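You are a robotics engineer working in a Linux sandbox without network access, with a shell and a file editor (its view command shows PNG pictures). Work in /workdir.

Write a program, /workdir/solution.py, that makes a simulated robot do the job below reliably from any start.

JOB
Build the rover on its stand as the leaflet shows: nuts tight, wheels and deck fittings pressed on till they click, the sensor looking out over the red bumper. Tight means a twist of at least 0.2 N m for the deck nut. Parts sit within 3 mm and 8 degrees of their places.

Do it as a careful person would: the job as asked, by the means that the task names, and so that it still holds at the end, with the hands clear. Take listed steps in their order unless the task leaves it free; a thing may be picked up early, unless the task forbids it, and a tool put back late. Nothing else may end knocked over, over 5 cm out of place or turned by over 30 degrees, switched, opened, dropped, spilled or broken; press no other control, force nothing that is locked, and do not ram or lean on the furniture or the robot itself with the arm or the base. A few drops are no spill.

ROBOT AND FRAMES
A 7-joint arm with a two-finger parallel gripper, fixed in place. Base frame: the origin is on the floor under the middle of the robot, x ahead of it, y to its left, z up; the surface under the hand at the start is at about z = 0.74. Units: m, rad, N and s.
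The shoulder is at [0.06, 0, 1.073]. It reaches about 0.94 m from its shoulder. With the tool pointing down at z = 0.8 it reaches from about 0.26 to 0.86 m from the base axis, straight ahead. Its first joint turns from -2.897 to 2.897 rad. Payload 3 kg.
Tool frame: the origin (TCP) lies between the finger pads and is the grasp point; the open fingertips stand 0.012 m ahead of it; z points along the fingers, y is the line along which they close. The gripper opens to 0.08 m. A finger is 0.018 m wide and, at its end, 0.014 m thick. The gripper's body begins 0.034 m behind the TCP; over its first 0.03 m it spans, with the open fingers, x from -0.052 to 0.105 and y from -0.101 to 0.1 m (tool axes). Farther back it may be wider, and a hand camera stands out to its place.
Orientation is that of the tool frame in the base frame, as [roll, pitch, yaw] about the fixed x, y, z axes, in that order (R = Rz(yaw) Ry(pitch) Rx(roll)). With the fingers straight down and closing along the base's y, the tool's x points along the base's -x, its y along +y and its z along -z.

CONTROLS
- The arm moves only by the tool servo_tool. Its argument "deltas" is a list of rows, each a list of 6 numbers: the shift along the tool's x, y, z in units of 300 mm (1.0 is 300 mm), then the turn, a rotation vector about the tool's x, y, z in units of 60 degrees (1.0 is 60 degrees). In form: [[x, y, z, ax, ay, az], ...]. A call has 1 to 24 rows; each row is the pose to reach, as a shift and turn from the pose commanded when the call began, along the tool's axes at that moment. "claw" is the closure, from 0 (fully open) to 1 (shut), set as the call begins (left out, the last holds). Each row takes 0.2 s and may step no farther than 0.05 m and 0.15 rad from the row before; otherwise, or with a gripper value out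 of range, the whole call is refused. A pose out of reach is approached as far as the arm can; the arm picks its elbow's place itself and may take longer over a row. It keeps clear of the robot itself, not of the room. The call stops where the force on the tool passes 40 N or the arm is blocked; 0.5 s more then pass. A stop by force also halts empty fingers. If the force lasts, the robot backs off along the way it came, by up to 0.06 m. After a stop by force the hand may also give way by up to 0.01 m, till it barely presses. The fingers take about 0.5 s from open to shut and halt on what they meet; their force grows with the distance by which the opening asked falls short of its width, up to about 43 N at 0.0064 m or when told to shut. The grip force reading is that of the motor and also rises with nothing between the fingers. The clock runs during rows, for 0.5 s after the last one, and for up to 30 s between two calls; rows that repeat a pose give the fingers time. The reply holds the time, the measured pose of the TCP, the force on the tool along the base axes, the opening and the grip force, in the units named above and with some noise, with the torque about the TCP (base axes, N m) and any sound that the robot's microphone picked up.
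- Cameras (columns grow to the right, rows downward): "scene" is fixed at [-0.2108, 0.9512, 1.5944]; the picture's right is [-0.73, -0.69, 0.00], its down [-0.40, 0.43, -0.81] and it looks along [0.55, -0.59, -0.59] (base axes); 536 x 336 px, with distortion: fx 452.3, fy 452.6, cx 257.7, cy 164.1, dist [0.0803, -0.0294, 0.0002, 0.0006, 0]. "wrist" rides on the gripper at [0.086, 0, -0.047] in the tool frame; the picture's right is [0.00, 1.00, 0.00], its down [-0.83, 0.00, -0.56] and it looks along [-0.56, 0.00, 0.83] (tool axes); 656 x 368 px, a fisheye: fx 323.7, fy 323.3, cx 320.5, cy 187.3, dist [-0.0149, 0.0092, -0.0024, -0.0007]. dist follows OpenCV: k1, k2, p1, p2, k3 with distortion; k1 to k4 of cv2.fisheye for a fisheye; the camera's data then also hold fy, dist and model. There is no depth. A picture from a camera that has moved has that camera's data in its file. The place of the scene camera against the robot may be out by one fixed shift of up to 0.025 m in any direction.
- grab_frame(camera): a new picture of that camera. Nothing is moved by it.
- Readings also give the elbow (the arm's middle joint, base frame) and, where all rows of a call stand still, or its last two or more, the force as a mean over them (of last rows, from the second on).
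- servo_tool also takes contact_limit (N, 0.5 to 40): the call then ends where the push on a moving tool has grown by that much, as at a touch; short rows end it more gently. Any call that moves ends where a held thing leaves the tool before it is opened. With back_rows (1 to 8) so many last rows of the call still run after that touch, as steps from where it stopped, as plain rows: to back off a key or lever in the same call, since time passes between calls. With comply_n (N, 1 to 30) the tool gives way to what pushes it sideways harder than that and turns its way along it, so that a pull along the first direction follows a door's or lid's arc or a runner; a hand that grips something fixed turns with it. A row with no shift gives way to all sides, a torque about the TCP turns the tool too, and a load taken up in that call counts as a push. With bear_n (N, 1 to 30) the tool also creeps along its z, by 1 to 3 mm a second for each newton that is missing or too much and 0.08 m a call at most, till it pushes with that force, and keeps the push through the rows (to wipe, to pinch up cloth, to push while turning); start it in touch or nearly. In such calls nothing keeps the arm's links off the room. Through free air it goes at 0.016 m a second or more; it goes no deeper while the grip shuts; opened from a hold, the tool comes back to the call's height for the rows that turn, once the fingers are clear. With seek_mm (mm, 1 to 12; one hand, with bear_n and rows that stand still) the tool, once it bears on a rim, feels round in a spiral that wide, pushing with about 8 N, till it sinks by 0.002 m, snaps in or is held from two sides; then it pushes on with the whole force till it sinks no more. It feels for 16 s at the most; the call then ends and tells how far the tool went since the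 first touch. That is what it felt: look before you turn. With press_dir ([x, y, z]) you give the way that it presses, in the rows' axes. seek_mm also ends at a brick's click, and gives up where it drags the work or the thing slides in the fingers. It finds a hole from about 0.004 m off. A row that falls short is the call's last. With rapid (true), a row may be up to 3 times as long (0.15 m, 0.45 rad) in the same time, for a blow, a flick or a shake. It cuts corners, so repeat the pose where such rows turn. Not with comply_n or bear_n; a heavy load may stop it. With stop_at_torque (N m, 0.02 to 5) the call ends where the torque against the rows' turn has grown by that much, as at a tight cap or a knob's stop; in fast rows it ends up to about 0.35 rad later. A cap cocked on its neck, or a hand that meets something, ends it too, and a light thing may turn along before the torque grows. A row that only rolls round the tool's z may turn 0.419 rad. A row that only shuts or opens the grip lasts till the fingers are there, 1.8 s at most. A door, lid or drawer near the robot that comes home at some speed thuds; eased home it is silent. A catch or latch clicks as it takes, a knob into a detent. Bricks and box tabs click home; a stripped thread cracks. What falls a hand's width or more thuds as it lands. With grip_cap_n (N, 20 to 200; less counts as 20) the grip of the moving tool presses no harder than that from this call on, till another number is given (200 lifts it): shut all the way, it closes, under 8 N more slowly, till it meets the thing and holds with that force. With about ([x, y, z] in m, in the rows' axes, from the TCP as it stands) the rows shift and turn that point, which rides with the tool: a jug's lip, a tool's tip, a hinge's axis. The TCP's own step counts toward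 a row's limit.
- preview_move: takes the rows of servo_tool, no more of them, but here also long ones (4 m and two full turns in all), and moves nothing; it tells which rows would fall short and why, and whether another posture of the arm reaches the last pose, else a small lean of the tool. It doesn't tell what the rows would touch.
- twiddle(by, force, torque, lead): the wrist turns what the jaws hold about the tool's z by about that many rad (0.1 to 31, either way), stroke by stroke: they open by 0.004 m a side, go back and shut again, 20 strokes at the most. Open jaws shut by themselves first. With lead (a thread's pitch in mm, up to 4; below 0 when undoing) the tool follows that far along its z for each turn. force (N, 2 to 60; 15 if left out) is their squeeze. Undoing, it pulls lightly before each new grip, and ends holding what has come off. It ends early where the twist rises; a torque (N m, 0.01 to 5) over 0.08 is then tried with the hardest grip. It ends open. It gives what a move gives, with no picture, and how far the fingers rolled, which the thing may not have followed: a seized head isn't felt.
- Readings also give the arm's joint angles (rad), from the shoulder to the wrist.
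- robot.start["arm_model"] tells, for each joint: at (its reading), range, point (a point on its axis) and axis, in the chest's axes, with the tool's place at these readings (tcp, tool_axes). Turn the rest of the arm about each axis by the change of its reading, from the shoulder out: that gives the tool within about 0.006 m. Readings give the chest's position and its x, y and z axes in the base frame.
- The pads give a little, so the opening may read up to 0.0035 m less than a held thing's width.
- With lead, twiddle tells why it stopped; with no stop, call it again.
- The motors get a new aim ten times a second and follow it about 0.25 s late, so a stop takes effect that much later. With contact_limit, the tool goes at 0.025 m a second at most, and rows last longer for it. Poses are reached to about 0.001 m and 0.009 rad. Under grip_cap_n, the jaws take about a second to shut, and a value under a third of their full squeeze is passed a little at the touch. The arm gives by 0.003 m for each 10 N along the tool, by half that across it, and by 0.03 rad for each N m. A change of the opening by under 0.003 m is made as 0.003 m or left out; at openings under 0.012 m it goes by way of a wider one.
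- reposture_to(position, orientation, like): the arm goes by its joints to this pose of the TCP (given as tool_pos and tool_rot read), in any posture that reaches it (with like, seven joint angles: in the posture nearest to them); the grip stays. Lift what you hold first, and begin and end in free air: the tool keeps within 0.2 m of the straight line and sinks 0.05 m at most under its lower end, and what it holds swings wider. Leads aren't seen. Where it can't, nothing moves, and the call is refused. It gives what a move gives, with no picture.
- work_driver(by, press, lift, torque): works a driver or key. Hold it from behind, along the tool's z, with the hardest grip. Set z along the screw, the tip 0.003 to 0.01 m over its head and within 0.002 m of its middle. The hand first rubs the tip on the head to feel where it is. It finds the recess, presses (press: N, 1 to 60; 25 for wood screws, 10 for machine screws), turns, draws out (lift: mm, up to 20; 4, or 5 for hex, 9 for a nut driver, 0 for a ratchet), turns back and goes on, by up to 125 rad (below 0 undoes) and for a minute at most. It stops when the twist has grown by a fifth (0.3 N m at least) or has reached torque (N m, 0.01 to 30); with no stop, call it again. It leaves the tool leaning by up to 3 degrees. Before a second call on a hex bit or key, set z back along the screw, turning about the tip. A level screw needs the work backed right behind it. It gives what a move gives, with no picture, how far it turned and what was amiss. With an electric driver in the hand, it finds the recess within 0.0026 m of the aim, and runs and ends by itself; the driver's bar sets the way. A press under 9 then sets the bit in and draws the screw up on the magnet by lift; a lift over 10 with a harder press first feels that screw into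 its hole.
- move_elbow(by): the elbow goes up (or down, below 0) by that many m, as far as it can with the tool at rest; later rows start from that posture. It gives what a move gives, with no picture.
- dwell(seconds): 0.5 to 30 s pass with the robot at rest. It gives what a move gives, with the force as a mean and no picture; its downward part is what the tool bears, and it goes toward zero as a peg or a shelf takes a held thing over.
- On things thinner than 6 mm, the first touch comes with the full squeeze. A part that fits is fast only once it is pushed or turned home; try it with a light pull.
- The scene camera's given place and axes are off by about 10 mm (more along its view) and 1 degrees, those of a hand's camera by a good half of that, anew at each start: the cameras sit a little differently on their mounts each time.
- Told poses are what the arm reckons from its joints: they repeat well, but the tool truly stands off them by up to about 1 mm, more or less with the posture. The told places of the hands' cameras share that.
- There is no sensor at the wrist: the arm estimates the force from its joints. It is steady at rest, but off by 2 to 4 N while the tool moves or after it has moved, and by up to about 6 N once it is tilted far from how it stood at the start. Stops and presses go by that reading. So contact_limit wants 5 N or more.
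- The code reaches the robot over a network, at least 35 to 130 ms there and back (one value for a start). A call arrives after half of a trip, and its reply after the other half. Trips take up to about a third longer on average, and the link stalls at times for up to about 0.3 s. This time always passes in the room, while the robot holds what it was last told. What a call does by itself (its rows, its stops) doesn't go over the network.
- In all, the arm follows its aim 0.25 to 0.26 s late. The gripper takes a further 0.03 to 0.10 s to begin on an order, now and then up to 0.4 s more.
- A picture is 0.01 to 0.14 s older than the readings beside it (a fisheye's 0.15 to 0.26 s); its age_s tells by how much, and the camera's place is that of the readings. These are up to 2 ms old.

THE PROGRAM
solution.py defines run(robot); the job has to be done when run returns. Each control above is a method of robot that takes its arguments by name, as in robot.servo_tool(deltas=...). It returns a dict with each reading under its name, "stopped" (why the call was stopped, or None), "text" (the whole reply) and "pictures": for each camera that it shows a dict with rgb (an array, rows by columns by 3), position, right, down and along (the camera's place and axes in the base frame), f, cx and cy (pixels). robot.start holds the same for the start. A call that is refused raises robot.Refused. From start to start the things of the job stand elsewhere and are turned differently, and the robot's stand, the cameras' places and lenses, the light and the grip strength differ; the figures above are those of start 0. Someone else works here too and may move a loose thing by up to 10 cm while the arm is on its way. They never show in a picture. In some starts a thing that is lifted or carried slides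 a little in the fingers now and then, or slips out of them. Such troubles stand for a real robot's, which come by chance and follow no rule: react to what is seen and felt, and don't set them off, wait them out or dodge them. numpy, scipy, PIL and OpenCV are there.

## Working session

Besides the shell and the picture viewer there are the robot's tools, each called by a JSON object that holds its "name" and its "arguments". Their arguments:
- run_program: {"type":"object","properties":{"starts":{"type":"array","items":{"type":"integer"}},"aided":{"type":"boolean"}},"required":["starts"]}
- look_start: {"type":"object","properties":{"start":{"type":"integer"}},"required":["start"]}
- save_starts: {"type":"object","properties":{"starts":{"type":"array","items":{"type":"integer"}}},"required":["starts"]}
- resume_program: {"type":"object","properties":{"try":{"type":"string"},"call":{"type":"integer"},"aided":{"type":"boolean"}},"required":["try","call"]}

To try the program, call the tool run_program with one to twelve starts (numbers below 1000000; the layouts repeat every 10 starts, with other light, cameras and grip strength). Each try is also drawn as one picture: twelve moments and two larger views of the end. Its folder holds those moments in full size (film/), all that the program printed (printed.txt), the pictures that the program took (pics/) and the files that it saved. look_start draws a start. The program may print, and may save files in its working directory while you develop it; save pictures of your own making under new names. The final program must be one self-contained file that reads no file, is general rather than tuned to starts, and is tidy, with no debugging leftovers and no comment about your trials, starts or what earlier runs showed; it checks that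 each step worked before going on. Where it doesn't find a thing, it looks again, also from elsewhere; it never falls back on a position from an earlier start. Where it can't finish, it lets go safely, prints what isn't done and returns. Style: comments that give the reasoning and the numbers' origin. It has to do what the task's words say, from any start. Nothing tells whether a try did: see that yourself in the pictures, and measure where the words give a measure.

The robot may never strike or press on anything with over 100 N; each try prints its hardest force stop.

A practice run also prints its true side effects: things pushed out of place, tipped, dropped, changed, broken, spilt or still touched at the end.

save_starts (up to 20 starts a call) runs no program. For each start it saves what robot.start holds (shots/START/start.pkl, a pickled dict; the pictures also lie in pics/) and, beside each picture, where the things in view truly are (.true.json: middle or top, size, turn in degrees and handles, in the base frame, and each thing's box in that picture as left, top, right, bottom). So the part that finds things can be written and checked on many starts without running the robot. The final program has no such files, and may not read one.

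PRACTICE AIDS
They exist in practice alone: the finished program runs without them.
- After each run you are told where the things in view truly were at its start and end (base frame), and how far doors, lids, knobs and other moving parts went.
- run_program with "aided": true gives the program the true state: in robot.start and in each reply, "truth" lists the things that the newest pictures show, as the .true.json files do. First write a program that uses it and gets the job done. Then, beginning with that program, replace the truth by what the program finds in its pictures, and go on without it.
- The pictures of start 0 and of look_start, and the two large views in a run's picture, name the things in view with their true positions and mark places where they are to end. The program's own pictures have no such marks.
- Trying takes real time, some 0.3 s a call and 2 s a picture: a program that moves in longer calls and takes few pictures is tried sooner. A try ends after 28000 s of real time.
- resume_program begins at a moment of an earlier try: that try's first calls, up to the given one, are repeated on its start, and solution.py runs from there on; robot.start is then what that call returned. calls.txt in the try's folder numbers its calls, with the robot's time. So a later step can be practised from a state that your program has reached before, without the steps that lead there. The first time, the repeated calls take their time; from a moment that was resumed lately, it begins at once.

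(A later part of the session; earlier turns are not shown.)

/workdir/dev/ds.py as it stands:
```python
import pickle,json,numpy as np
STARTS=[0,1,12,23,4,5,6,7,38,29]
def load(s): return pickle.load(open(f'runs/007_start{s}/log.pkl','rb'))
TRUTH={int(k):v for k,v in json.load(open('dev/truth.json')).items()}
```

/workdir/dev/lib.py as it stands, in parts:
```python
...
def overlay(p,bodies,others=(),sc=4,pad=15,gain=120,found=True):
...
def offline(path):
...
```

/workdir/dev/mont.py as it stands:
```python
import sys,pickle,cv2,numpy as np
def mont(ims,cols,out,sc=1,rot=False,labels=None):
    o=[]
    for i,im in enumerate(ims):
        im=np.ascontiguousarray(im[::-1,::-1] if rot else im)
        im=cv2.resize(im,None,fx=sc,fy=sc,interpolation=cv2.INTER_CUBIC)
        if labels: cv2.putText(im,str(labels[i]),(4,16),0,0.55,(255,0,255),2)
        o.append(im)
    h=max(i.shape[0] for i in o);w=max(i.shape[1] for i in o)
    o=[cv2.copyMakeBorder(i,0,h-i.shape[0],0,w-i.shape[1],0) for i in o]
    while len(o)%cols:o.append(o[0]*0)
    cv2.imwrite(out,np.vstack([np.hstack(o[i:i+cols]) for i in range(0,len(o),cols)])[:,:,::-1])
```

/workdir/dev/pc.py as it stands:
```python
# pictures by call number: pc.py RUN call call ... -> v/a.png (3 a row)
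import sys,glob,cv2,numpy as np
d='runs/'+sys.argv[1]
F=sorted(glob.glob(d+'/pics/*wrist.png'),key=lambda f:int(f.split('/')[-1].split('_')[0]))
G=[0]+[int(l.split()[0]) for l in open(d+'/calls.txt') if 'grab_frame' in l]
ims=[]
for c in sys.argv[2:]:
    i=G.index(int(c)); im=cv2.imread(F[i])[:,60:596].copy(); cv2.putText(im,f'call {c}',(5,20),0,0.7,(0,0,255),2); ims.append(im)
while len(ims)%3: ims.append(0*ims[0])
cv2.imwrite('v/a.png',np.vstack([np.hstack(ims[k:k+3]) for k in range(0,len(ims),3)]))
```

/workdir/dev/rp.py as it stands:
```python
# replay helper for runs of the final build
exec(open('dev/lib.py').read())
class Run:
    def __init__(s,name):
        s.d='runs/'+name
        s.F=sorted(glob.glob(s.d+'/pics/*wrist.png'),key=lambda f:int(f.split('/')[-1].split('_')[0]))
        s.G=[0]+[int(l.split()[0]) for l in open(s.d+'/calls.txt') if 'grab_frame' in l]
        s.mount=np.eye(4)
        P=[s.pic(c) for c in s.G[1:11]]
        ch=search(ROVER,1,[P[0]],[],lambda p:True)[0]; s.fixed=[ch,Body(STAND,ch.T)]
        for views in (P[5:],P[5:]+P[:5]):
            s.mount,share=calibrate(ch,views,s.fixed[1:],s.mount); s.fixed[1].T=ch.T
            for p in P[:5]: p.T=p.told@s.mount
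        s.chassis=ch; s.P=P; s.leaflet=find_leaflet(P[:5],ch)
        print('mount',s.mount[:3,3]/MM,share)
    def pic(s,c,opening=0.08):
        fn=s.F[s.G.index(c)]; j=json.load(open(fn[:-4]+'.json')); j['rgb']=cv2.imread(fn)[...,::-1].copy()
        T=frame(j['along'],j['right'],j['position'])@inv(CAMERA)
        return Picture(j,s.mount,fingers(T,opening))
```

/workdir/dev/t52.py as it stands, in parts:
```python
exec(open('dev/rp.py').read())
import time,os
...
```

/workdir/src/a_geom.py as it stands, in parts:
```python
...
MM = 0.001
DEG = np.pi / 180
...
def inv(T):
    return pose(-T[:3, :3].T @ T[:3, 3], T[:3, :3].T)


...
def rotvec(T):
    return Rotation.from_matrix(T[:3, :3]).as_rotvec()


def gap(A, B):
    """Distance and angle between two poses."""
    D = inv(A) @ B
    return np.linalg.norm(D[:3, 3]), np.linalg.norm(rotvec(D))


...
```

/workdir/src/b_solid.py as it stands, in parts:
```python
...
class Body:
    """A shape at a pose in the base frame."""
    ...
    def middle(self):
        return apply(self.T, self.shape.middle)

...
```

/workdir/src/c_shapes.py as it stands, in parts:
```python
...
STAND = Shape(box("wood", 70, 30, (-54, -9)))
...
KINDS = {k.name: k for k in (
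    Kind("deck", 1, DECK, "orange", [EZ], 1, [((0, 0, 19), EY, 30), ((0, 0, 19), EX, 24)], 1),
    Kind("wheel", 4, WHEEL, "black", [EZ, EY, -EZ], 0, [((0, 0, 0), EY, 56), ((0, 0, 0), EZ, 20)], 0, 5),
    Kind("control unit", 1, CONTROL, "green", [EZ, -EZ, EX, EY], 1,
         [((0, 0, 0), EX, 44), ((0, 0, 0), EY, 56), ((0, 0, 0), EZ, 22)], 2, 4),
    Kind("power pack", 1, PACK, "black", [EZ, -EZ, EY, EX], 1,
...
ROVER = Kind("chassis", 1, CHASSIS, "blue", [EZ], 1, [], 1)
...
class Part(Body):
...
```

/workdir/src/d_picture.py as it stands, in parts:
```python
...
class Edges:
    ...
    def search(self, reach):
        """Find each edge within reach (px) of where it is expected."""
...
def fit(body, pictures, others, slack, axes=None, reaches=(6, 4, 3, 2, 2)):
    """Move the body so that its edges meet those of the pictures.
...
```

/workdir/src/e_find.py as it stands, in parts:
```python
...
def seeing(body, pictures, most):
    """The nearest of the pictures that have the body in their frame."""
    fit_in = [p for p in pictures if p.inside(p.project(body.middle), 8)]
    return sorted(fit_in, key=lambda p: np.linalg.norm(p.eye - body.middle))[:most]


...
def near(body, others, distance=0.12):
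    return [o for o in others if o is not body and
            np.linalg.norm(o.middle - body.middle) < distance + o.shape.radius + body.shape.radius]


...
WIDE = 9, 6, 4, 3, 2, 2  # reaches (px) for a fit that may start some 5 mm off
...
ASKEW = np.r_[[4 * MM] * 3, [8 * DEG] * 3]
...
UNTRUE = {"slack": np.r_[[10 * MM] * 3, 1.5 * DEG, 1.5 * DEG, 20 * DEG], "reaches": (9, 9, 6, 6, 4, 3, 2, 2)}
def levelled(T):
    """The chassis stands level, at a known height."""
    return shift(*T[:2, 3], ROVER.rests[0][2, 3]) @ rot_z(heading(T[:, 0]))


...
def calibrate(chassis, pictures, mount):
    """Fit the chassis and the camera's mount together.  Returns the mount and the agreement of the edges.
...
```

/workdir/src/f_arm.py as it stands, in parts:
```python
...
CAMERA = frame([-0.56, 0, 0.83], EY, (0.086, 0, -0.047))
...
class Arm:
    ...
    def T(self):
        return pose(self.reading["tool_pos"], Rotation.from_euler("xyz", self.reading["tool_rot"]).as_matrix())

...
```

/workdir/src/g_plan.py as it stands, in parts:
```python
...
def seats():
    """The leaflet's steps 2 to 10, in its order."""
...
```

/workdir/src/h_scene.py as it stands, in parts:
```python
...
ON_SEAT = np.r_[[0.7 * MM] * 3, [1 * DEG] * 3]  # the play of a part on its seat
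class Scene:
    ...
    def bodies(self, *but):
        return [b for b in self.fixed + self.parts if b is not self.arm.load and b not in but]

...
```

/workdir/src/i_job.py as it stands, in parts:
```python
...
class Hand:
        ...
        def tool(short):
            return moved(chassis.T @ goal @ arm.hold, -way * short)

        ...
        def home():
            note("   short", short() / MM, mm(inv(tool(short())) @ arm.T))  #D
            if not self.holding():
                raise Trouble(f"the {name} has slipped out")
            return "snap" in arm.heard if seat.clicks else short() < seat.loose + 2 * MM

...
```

View /workdir/v/a.png

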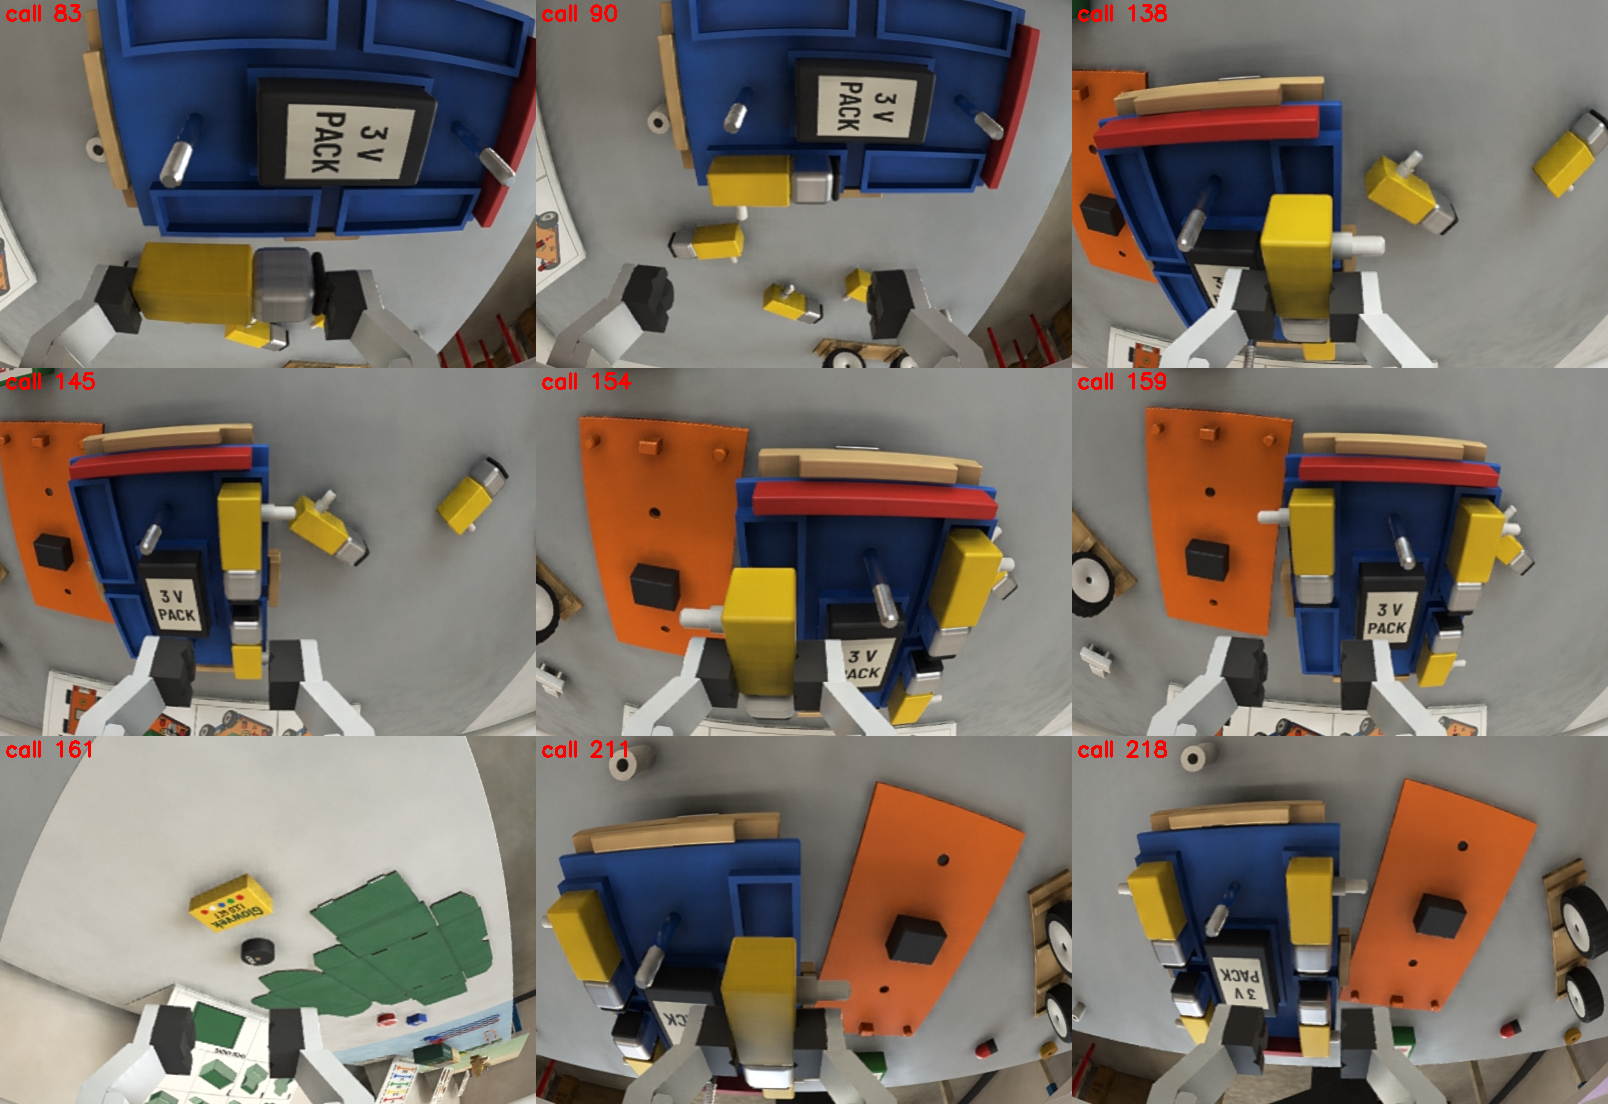

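```bash
cd /workdir && python3 - <<'EOF'
s=open('dev/rp.py').read()
a=s.index("        ch=search(ROVER"); b=s.index("        s.chassis=ch")
s=s[:a]+'''        ch=search(ROVER,1,[P[0]],[],lambda p:True,**UNTRUE)[0]; ch.T=levelled(ch.T)
        for _ in range(2): s.mount,share=calibrate(ch,P,s.mount)
        s.fixed=[ch,Body(STAND,ch.T)]
        for p in P[:5]: p.T=p.told@s.mount
'''+s[b:]
open('dev/rp.py','w').write(s)
EOF
cat > dev/t54.py <<'EOF'
exec(open('dev/rp.py').read())
R=Run('022_start31888'); K=KINDS['motor']
S=seats()[1]; ims=[]
for c,op in ((90,0.07),(145,0.026),(159,0.026),(218,0.026)):
    pic=R.pic(c,op); tool=pic.told@inv(CAMERA)
    seat=min(S,key=lambda s:np.linalg.norm((R.chassis.T@s.T)[:2,3]-tool[:2,3])); home=R.chassis.T@seat.T
    a=Part(K,home); r=fit(a,[pic],R.fixed,ON_SEAT,reaches=(3,2,2))
    b=Part(K,home); r2=fit(b,[pic],R.fixed,ASKEW,reaches=WIDE)
    print(c,home[:3,3],'%.2f'%r[0],(inv(home)@a.T)[:3,3]/MM,rotvec(inv(home)@a.T)/DEG,'free %.2f'%r2[0],(inv(home)@b.T)[:3,3]/MM,rotvec(inv(home)@b.T)/DEG)
    ims.append(overlay(pic,[a],R.fixed))
mont(ims,4,'v/a.png')
EOF
OMP_NUM_THREADS=1 python3 dev/t54.py; grep -h "seated" runs/01[5-7]_*/log.txt | awk '{print $0}' | cut -c1-150 | sort -k4 | awk 'NR%6==0' | head -60
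```

```text
mount [ 9.72   4.495 -5.517] 0.8779432938676497
90 [0.405 0.576 0.805] 0.75 [-0.427  0.499 -0.493] [-0.029 -0.14  -0.298] free 0.75 [-0.425  0.804 -0.719] [0.272 1.07  0.265]
145 [0.35  0.521 0.805] 0.45 [-0.43  -0.383  0.052] [ 0.183 -0.128  0.226] free 0.64 [ 0.505 -0.536  4.835] [-1.457 -6.959  0.057]
159 [0.406 0.464 0.805] 0.71 [-0.369 -0.394 -0.021] [-0.384 -0.139 -0.173] free 0.76 [-0.256 -0.073  0.128] [-0.675 -0.074 -0.052]
218 [0.461 0.519 0.805] 0.71 [-0.001 -0.085  0.456] [ 0.005 -0.26   0.638] free 0.76 [-0.398  0.066 -0.238] [1.873 1.019 0.655]
[440 t1256 c85] seated beacon 0.9635 38.9811 [-0.14  0.4   0.11] [0.49 0.12 0.  ] truth beacon light off [-1.1  0.4  1.2] yaw 57.0 tilt 1
[329 t1030 c58] seated control unit 0.8706 240.7598 [-0.26  0.32  0.65] [-0.22 -0.17  0.02] truth rover deck off [11.3  0.6  6. ] yaw -92.0 tilt 0
[187 t432 c124] seated deck 0.8556 271.2355 [-0.46  0.42  0.21] [ 0.14 -0.04 -0.16] truth rover deck off [-0.1 -1.1  0.5] yaw -45.0 tilt 0
[185 t408 c89] seated deck 0.9073 233.95 [-0.9  -0.6   0.12] [-0.02  0.03 -0.12] truth rover deck off [0.  0.5 0.5] yaw -45.0 tilt 0
[213 t433 c64] seated deck 0.9733 174.9285 [-0.25 -0.17  0.28] [0.1  0.1  0.05] truth rover deck off [ 0.4 -0.2  0.5] yaw -44.0 tilt 0
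[109 t239 c39] seated motor 0.5269 108.9304 [-0.42 -0.88  0.12] [ 0.27 -0.01  1.1 ] truth drive motor off [0.9 2.  0.5] yaw 46.0 tilt 90
[104 t216 c44] seated motor 0.6334 93.4032 [0.66 0.35 0.21] [-0.03  0.62  0.12] truth drive motor off [ 0.9 -0.1  1.2] yaw -136.0 tilt 90
[454 t1131 c326] seated motor 0.6626 91.4566 [-0.02  0.52  0.03] [ 0.29  0.04 -0.39] truth drive motor off [-1.4 -0.8  0.5] yaw 46.0 tilt 90
[131 t288 c49] seated motor 0.6851 92.149 [-0.23  0.52 -0.08] [ 0.12  0.23 -1.15] truth drive motor off [0.3 1.8 0.5] yaw 45.0 tilt 90
[104 t226 c52] seated motor 0.7144 110.8138 [-0.37 -0.2   0.11] [0.2  0.84 0.38] truth drive motor off [-0.1  0.6  0.5] yaw -135.0 tilt 90
[100 t224 c48] seated motor 0.7367 135.8044 [-0.86 -0.18  0.02] [-0.27  0.09 -0.08] truth drive motor off [-0.2 -0.3  0.5] yaw -135.0 tilt 90
[165 t408 c111] seated motor 0.7511 109.6425 [-0.32  0.17 -0.18] [-0.05  0.33  0.06] truth drive motor off [-0.4 -0.7  0.5] yaw 180.0 tilt 90
[173 t384 c96] seated motor 0.7665 89.4419 [-0.24  0.49  0.24] [ 0.19 -0.3  -0.53] truth drive motor off [0.1 0.3 0.5] yaw 44.0 tilt 90
[63 t148 c43] seated motor 0.7858 91.4152 [ 0.74  0.33 -0.53] [ 0.3   0.24 -0.32] truth drive motor off [-0.1 -0.7  0.5] yaw 45.0 tilt 90
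[131 t286 c61] seated motor 0.8401 94.9537 [ 0.23 -0.05 -0.11] [-0.07  0.19  0.74] truth drive motor off [0.1 0.5 0.5] yaw 45.0 tilt 90
[237 t723 c66] seated nut 0.2233 70.2071 [-0.13 -0.36  0.2 ] [0.07 0.01 0.  ] truth deck nut off [-0.5  1.8  0.6] yaw 34.0 tilt 0
[207 t580 c56] seated nut 0.4031 64.735 [ 0.51 -0.94  0.09] [0.22 0.06 0.  ] truth deck nut off [-1.3  1.1  1.6] yaw -1.0 tilt 0
[693 t2028 c617] seated nut 0.5254 123.5426 [ 0.77 -1.69 -0.32] [ 0.34  0.26 -0.  ] truth deck nut off [0.6 2.7 0.5] yaw -79.0 tilt 0
[232 t660 c137] seated nut 0.6126 131.1644 [0.34 1.7  0.48] [-0.23 -0.06 -0.  ] truth deck nut off [-0.8 -2.3  0.5] yaw 102.0 tilt 0
[210 t631 c93] seated nut 0.6469 72.2858 [-1.03 -0.67  0.55] [ 0.2  -0.15 -0.  ] truth deck nut off [1.  2.2 0.5] yaw -114.0 tilt 0
[71 t160 c46] seated power pack 0.8208 175.4002 [-0.79  0.16  0.43] [-0.07 -0.34  0.22] truth power pack off [-0.2  0.4  2.3] yaw -45.0 tilt 0
[62 t150 c46] seated power pack 0.8881 172.4655 [-0.66  0.1  -0.07] [ 0.04 -0.31 -0.24] truth power pack off [-0.9  1.1  1. ] yaw 135.0 tilt 0
[76 t182 c61] seated power pack 0.9373 176.1637 [0.27 0.08 0.25] [-0.03  0.02  0.15] truth power pack off [-0.4 -0.1  1. ] yaw -45.0 tilt 0
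[144 t315 c64] seated spacer 0.5083 39.304 [-0.48 -0.03  0.52] [-0.2  -0.01  0.  ] truth spacer off [0.3 0.9 0.5] yaw -162.0 tilt 0
[206 t408 c63] seated spacer 0.6546 36.6643 [-0.24  0.28  0.02] [ 0.59  0.13 -0.  ] truth spacer off [0.2 0.3 1.2] yaw -174.0 tilt 0
[643 t1596 c459] seated spacer 0.692 32.7832 [-0.23 -0.16  0.33] [-0.16 -0.36 -0.  ] truth spacer off [-1.3  0.4  0.5] yaw 121.0 tilt 0
[145 t284 c37] seated spacer 0.751 36.1594 [-0.15 -0.66 -0.17] [0.05 0.22 0.  ] truth spacer off [0.4 0.9 0.9] yaw -140.0 tilt 0
[266 t597 c155] seated spacer 0.8806 32.1088 [ 0.01 -0.43  0.06] [-0.14 -0.19  0.  ] truth spacer off [-0.4  0.3  0.5] yaw 151.0 tilt 0
[314 t932 c71] seated wheel 0.6741 180.1154 [ 1.09  0.08 -0.64] [ 1.02  0.58 -0.02] truth rover wheel off [ 0.2 -1.7  0.4] yaw 50.0 tilt 91
[290 t879 c72] seated wheel 0.8363 72.4229 [ 0.15 -1.2  -0.75] [-0.44 -0.66  0.  ] truth rover wheel off [-1.   2.4  1.6] yaw 49.0 tilt 91
[322 t936 c77] seated wheel 0.8825 74.5342 [-0.34 -0.8  -0.33] [ 0.37 -0.38 -0.  ] truth rover wheel off [-0.2  1.5  2. ] yaw 46.0 tilt 91
```

View /workdir/v/a.png

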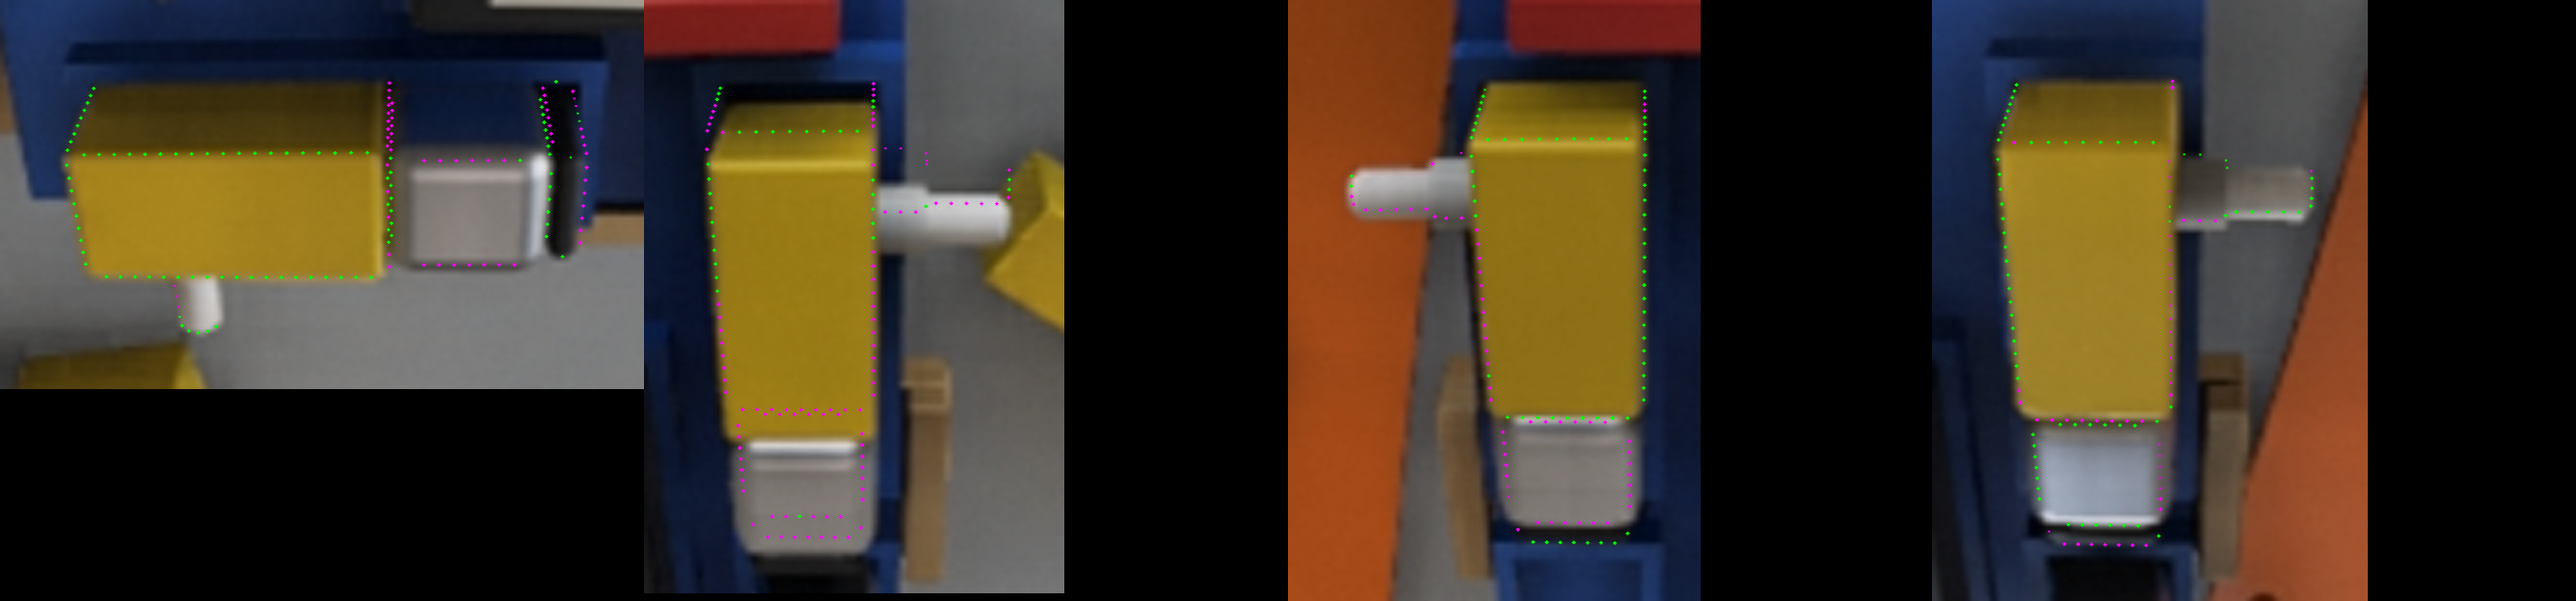

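```bash
cd /workdir && cat > dev/t55.py <<'EOF'
exec(open('dev/lib.py').read())
import re,os
rows=[]
for log in sorted(glob.glob('runs/0*/log.txt'))[::-1]:
    d=os.path.dirname(log)
    if int(d[5:8])<12: continue
    last=-9
    for l in open(log):
        m=re.match(r'\[(\d+) t\d+ c\d+\] seated (power pack|motor|spacer|deck|nut) ',l)
        if not m: continue
        n=int(m[1]); 
        if n-last<10: continue
        last=n
        fn=f'{d}/p{n:04d}.pkl'
        if not os.path.exists(fn): continue
        try: job=offline(fn)
        except Exception as e: continue
        c=[p for p in job.scene.parts if p.kind.name==m[2] and p.fitted]
        if not c: continue
        part=min(c,key=lambda p:np.linalg.norm(p.middle[:2]-job.arm.T[:2,3])); oth=near(part,job.scene.bodies())
        a=Part(part.kind,part.T); s1=fit(a,[job.pic],oth,ON_SEAT,reaches=(3,2,2))[0]
        b=Part(part.kind,part.T); s2=fit(b,[job.pic],oth,ASKEW,reaches=WIDE)[0]
        off=np.linalg.norm(b.points-part.points,axis=1).max()/MM
        rows.append((m[2],s1,s2,off)); 
        if s2>s1+0.07 or s1<0.45: print(d,n,m[2],'%.2f %.2f off %.1f'%(s1,s2,off),l.split('truth')[-1].strip(),flush=True)
for k in ('power pack','motor','spacer','deck','nut'):
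    r=np.array([x[1:] for x in rows if x[0]==k]); print(k,len(r),np.percentile(r[:,0],[0,5,50]),np.percentile(r[:,1]-r[:,0],[50,95,100]),np.percentile(r[:,2],[50,95,100]))
EOF
OMP_NUM_THREADS=1 timeout 550 python3 dev/t55.py
```

```text
runs/019_start123 328 spacer 0.71 0.83 off 3.5 spacer off [-0.3  0.4  0.5] yaw 6.0 tilt 0
runs/018_start123 373 spacer 0.74 0.84 off 2.9 spacer off [-0.2  0.7  0.5] yaw 6.0 tilt 0
runs/017_start129 112 motor 0.35 0.75 off 4.7 drive motor off [-1.6  3.8  0.5] yaw 46.0 tilt 90
runs/017_start129 482 motor 0.30 0.67 off 4.1 drive motor off [-0.1 -1.5  0.5] yaw -134.0 tilt 90
runs/017_start129 643 spacer 0.69 0.78 off 3.4 spacer off [-1.3  0.4  0.5] yaw 121.0 tilt 0
runs/017_start129 699 deck 0.30 0.90 off 7.0 rover deck off [-1.8 -0.  -3.5] yaw -44.0 tilt 4
runs/017_start127 253 spacer 0.79 0.92 off 3.4 spacer off [-0.5 -0.1  0.5] yaw -45.0 tilt 0
runs/017_start127 329 nut 0.35 0.39 off 3.0 deck nut off [-2.  -0.4  0.5] yaw -41.0 tilt 0
runs/017_start127 367 nut 0.25 0.34 off 1.6 deck nut off [-1.6 -1.   0.5] yaw 23.0 tilt 0
runs/017_start125 202 motor 0.70 0.82 off 1.6 drive motor off [0.5 0.4 0.5] yaw 45.0 tilt 90
runs/017_start125 253 spacer 0.71 0.82 off 3.8 spacer off [-0.5  2.1  0.5] yaw 78.0 tilt 0
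runs/017_start125 384 nut 0.64 0.72 off 0.9 deck nut off [-1.4  0.1  0.5] yaw 63.0 tilt 0
runs/017_start123 142 motor 0.62 0.73 off 1.5 drive motor off [ 0.2 -0.2  0.5] yaw 45.0 tilt 90
runs/017_start123 181 motor 0.65 0.75 off 2.3 drive motor off [1.4 0.7 0.5] yaw -135.0 tilt 90
runs/017_start123 305 spacer 0.68 0.84 off 3.9 spacer off [0.  0.5 0.5] yaw 6.0 tilt 0
runs/017_start120 335 spacer 0.70 0.83 off 3.4 spacer off [-0.3 -0.8  0.5] yaw 92.0 tilt 0
runs/017_start120 687 nut 0.15 0.39 off 2.4 deck nut off [0.6 2.7 0.5] yaw -79.0 tilt 0
runs/016_start118 132 spacer 0.86 0.95 off 3.2 spacer off [ 1.1 -1.4  0.5] yaw -139.0 tilt 0
runs/016_start118 174 spacer 0.77 0.88 off 2.7 spacer off [ 0.2 -1.   0.5] yaw -168.0 tilt 0
runs/016_start118 211 nut 0.13 0.40 off 3.9 deck nut off [ 3.1 -2.4  0.5] yaw -27.0 tilt 0
runs/016_start116 69 motor 0.60 0.69 off 2.5 drive motor off [ 0.2 -0.9  0.5] yaw 45.0 tilt 90
runs/016_start116 190 spacer 0.60 0.74 off 3.7 spacer off [-1.3 -0.1  0.5] yaw -62.0 tilt 0
runs/016_start116 226 nut 0.09 0.34 off 2.8 deck nut off [-0.8 -2.3  0.5] yaw 102.0 tilt 0
runs/016_start116 263 nut 0.42 0.56 off 1.3 deck nut off [ 0.3 -0.9  0.5] yaw -175.0 tilt 0
runs/016_start114 144 spacer 0.51 0.59 off 2.7 spacer off [0.3 0.9 0.5] yaw -162.0 tilt 0
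runs/016_start114 210 nut 0.65 0.73 off 1.5 deck nut off [1.  2.2 0.5] yaw -114.0 tilt 0
runs/016_start112 111 motor 0.64 0.78 off 2.9 drive motor off [ 1.2 -0.1  0.5] yaw 45.0 tilt 90
runs/016_start111 169 spacer 0.87 0.94 off 2.7 spacer off [ 1.4 -0.8  0.5] yaw 121.0 tilt 0
runs/016_start111 218 nut 0.10 0.34 off 3.7 deck nut off [ 3.7 -0.6  0.5] yaw 74.0 tilt 0
runs/015_start109 133 motor 0.65 0.73 off 2.4 drive motor off [-1.4  0.8  1.1] yaw 45.0 tilt 90
runs/015_start109 206 spacer 0.80 0.92 off 3.5 spacer off [0.2 0.3 1.2] yaw -174.0 tilt 0
runs/015_start109 321 nut 0.38 0.41 off 0.6 deck nut off [-0.6 -1.   1.2] yaw 31.0 tilt 0
runs/015_start107 140 motor 0.50 0.66 off 8.6 drive motor off [-0.7 -1.9 -0.1] yaw 45.0 tilt 90
runs/015_start107 153 spacer 0.41 0.54 off 5.6 spacer off [1.8 0.4 1.6] yaw 168.0 tilt 0
runs/015_start107 167 spacer 0.72 0.84 off 4.4 spacer off [0.5 0.5 1.9] yaw -33.0 tilt 0
runs/015_start107 207 nut 0.40 0.65 off 2.4 deck nut off [-1.3  1.1  1.6] yaw -1.0 tilt 0
runs/015_start107 248 nut 0.45 0.46 off 1.5 deck nut off [0.5 1.  1.9] yaw -86.0 tilt 0
runs/015_start105 115 motor 0.45 0.79 off 2.0 drive motor off [-0.9  0.   0.6] yaw -134.0 tilt 90
runs/015_start105 131 motor 0.68 0.77 off 3.6 drive motor off [0.3 1.8 0.5] yaw 45.0 tilt 90
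runs/015_start105 237 nut 0.22 0.37 off 1.4 deck nut off [-0.5  1.8  0.6] yaw 34.0 tilt 0
runs/015_start103 109 motor 0.53 0.70 off 3.6 drive motor off [0.9 2.  0.5] yaw 46.0 tilt 90
runs/015_start103 180 spacer 0.68 0.78 off 3.0 spacer off [-0.   1.1  0.4] yaw -162.0 tilt 0
runs/015_start100 75 motor 0.75 0.83 off 2.4 drive motor off [-1.3 -0.7  1. ] yaw -179.0 tilt 90
runs/015_start100 105 motor 0.63 0.74 off 2.4 drive motor off [0.4 0.1 1.1] yaw -1.0 tilt 90
runs/015_start100 145 spacer 0.75 0.85 off 3.4 spacer off [0.4 0.9 0.9] yaw -140.0 tilt 0
runs/015_start100 208 nut 0.22 0.65 off 1.8 deck nut off [-1.7  1.7  0.9] yaw -60.0 tilt 0
power pack 15 [0.791 0.809 0.884] [0.001 0.009 0.012] [1.134 1.474 1.721]
motor 59 [0.296 0.492 0.716] [0.026 0.19  0.396] [2.275 4.684 8.609]
spacer 28 [0.411 0.523 0.735] [0.09  0.139 0.153] [2.962 4.225 5.578]
deck 15 [0.297 0.687 0.9  ] [-0.     0.192  0.605] [1.191 5.42  7.017]
nut 26 [0.095 0.108 0.465] [0.039 0.271 0.431] [1.652 3.527 3.921]
```

```bash
cd /workdir && cat > dev/t56.py <<'EOF'
exec(open('dev/rp.py').read())
R=Run(sys.argv[1]); steps=seats()
calls=[int(c) for c in sys.argv[3:]]; upto=int(sys.argv[2])
parts=[Part(s.kind,R.chassis.T@s.T) for st in steps[:upto] for s in st]
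P=[R.pic(c,0.03) for c in calls]
for part in parts:
    oth=near(part,R.fixed+parts); pics=seeing(part,P,3)
    a=Part(part.kind,part.T); s1,w=fit(a,pics,oth,ON_SEAT,reaches=(3,2,2))
    b=Part(part.kind,part.T); s2=fit(b,pics,oth,ASKEW,reaches=WIDE)[0]
    print(part.kind.name,part.middle,len(pics),'w%.0f %.2f %.2f off %.1f'%(w,s1,s2,np.linalg.norm(b.points-part.points,axis=1).max()/MM),(b.middle-part.middle)/MM,gap(b.T,part.T)[1]/DEG)
EOF
export OMP_NUM_THREADS=1; python3 dev/t56.py 022_start31888 2 221 223 225;  python3 dev/t56.py 022_start31888 2 243 245 247; python3 dev/t56.py 022_start31888 2 255 257 259; python3 dev/pc.py 022_start31888 221 223 225 243 245 247
```

```text
mount [ 9.72   4.495 -5.517] 0.8779432938676497
power pack [0.405 0.52  0.804] 3 w428 0.89 0.88 off 1.6 [-0.975 -0.06   0.776] 0.9763760319882132
motor [0.412 0.458 0.805] 3 w265 0.77 0.79 off 1.9 [-1.273  0.123 -0.133] 1.4270512797214396
motor [0.344 0.526 0.805] 2 w159 0.46 0.80 off 4.9 [1.757 1.752 2.069] 3.417769859880935
motor [0.467 0.514 0.805] 3 w232 0.77 0.77 off 0.8 [-0.639 -0.242  0.148] 0.45442690873283736
motor [0.399 0.582 0.805] 3 w207 0.71 0.77 off 2.4 [-0.712  0.225 -0.594] 2.5275161424583312
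mount [ 9.72   4.495 -5.517] 0.8779432938676497
power pack [0.405 0.52  0.804] 3 w360 0.87 0.87 off 1.4 [-0.991  0.075  0.431] 0.9565902626315198
motor [0.412 0.458 0.805] 2 w122 0.73 0.77 off 2.0 [-1.806 -0.025 -0.186] 0.426553677384272
motor [0.344 0.526 0.805] 2 w134 0.61 0.76 off 4.4 [1.711 2.232 1.823] 2.474219487148345
motor [0.467 0.514 0.805] 3 w255 0.78 0.79 off 0.9 [-0.787 -0.16   0.026] 0.9352822985533067
motor [0.399 0.582 0.805] 3 w253 0.76 0.77 off 1.1 [-0.976  0.12   0.104] 0.38293580835393165
mount [ 9.72   4.495 -5.517] 0.8779432938676497
power pack [0.405 0.52  0.804] 3 w355 0.87 0.86 off 1.5 [-1.073  0.204  0.56 ] 0.6671472073612416
motor [0.412 0.458 0.805] 2 w122 0.75 0.78 off 2.2 [-1.494  0.229 -0.453] 2.235014548636415
motor [0.344 0.526 0.805] 2 w135 0.56 0.78 off 4.9 [1.636 2.134 2.022] 3.3706907095630916
motor [0.467 0.514 0.805] 3 w251 0.80 0.80 off 1.0 [-0.775 -0.044  0.267] 1.1613415920411607
motor [0.399 0.582 0.805] 3 w251 0.78 0.79 off 1.1 [-0.978  0.117  0.289] 0.26932694897184795
```

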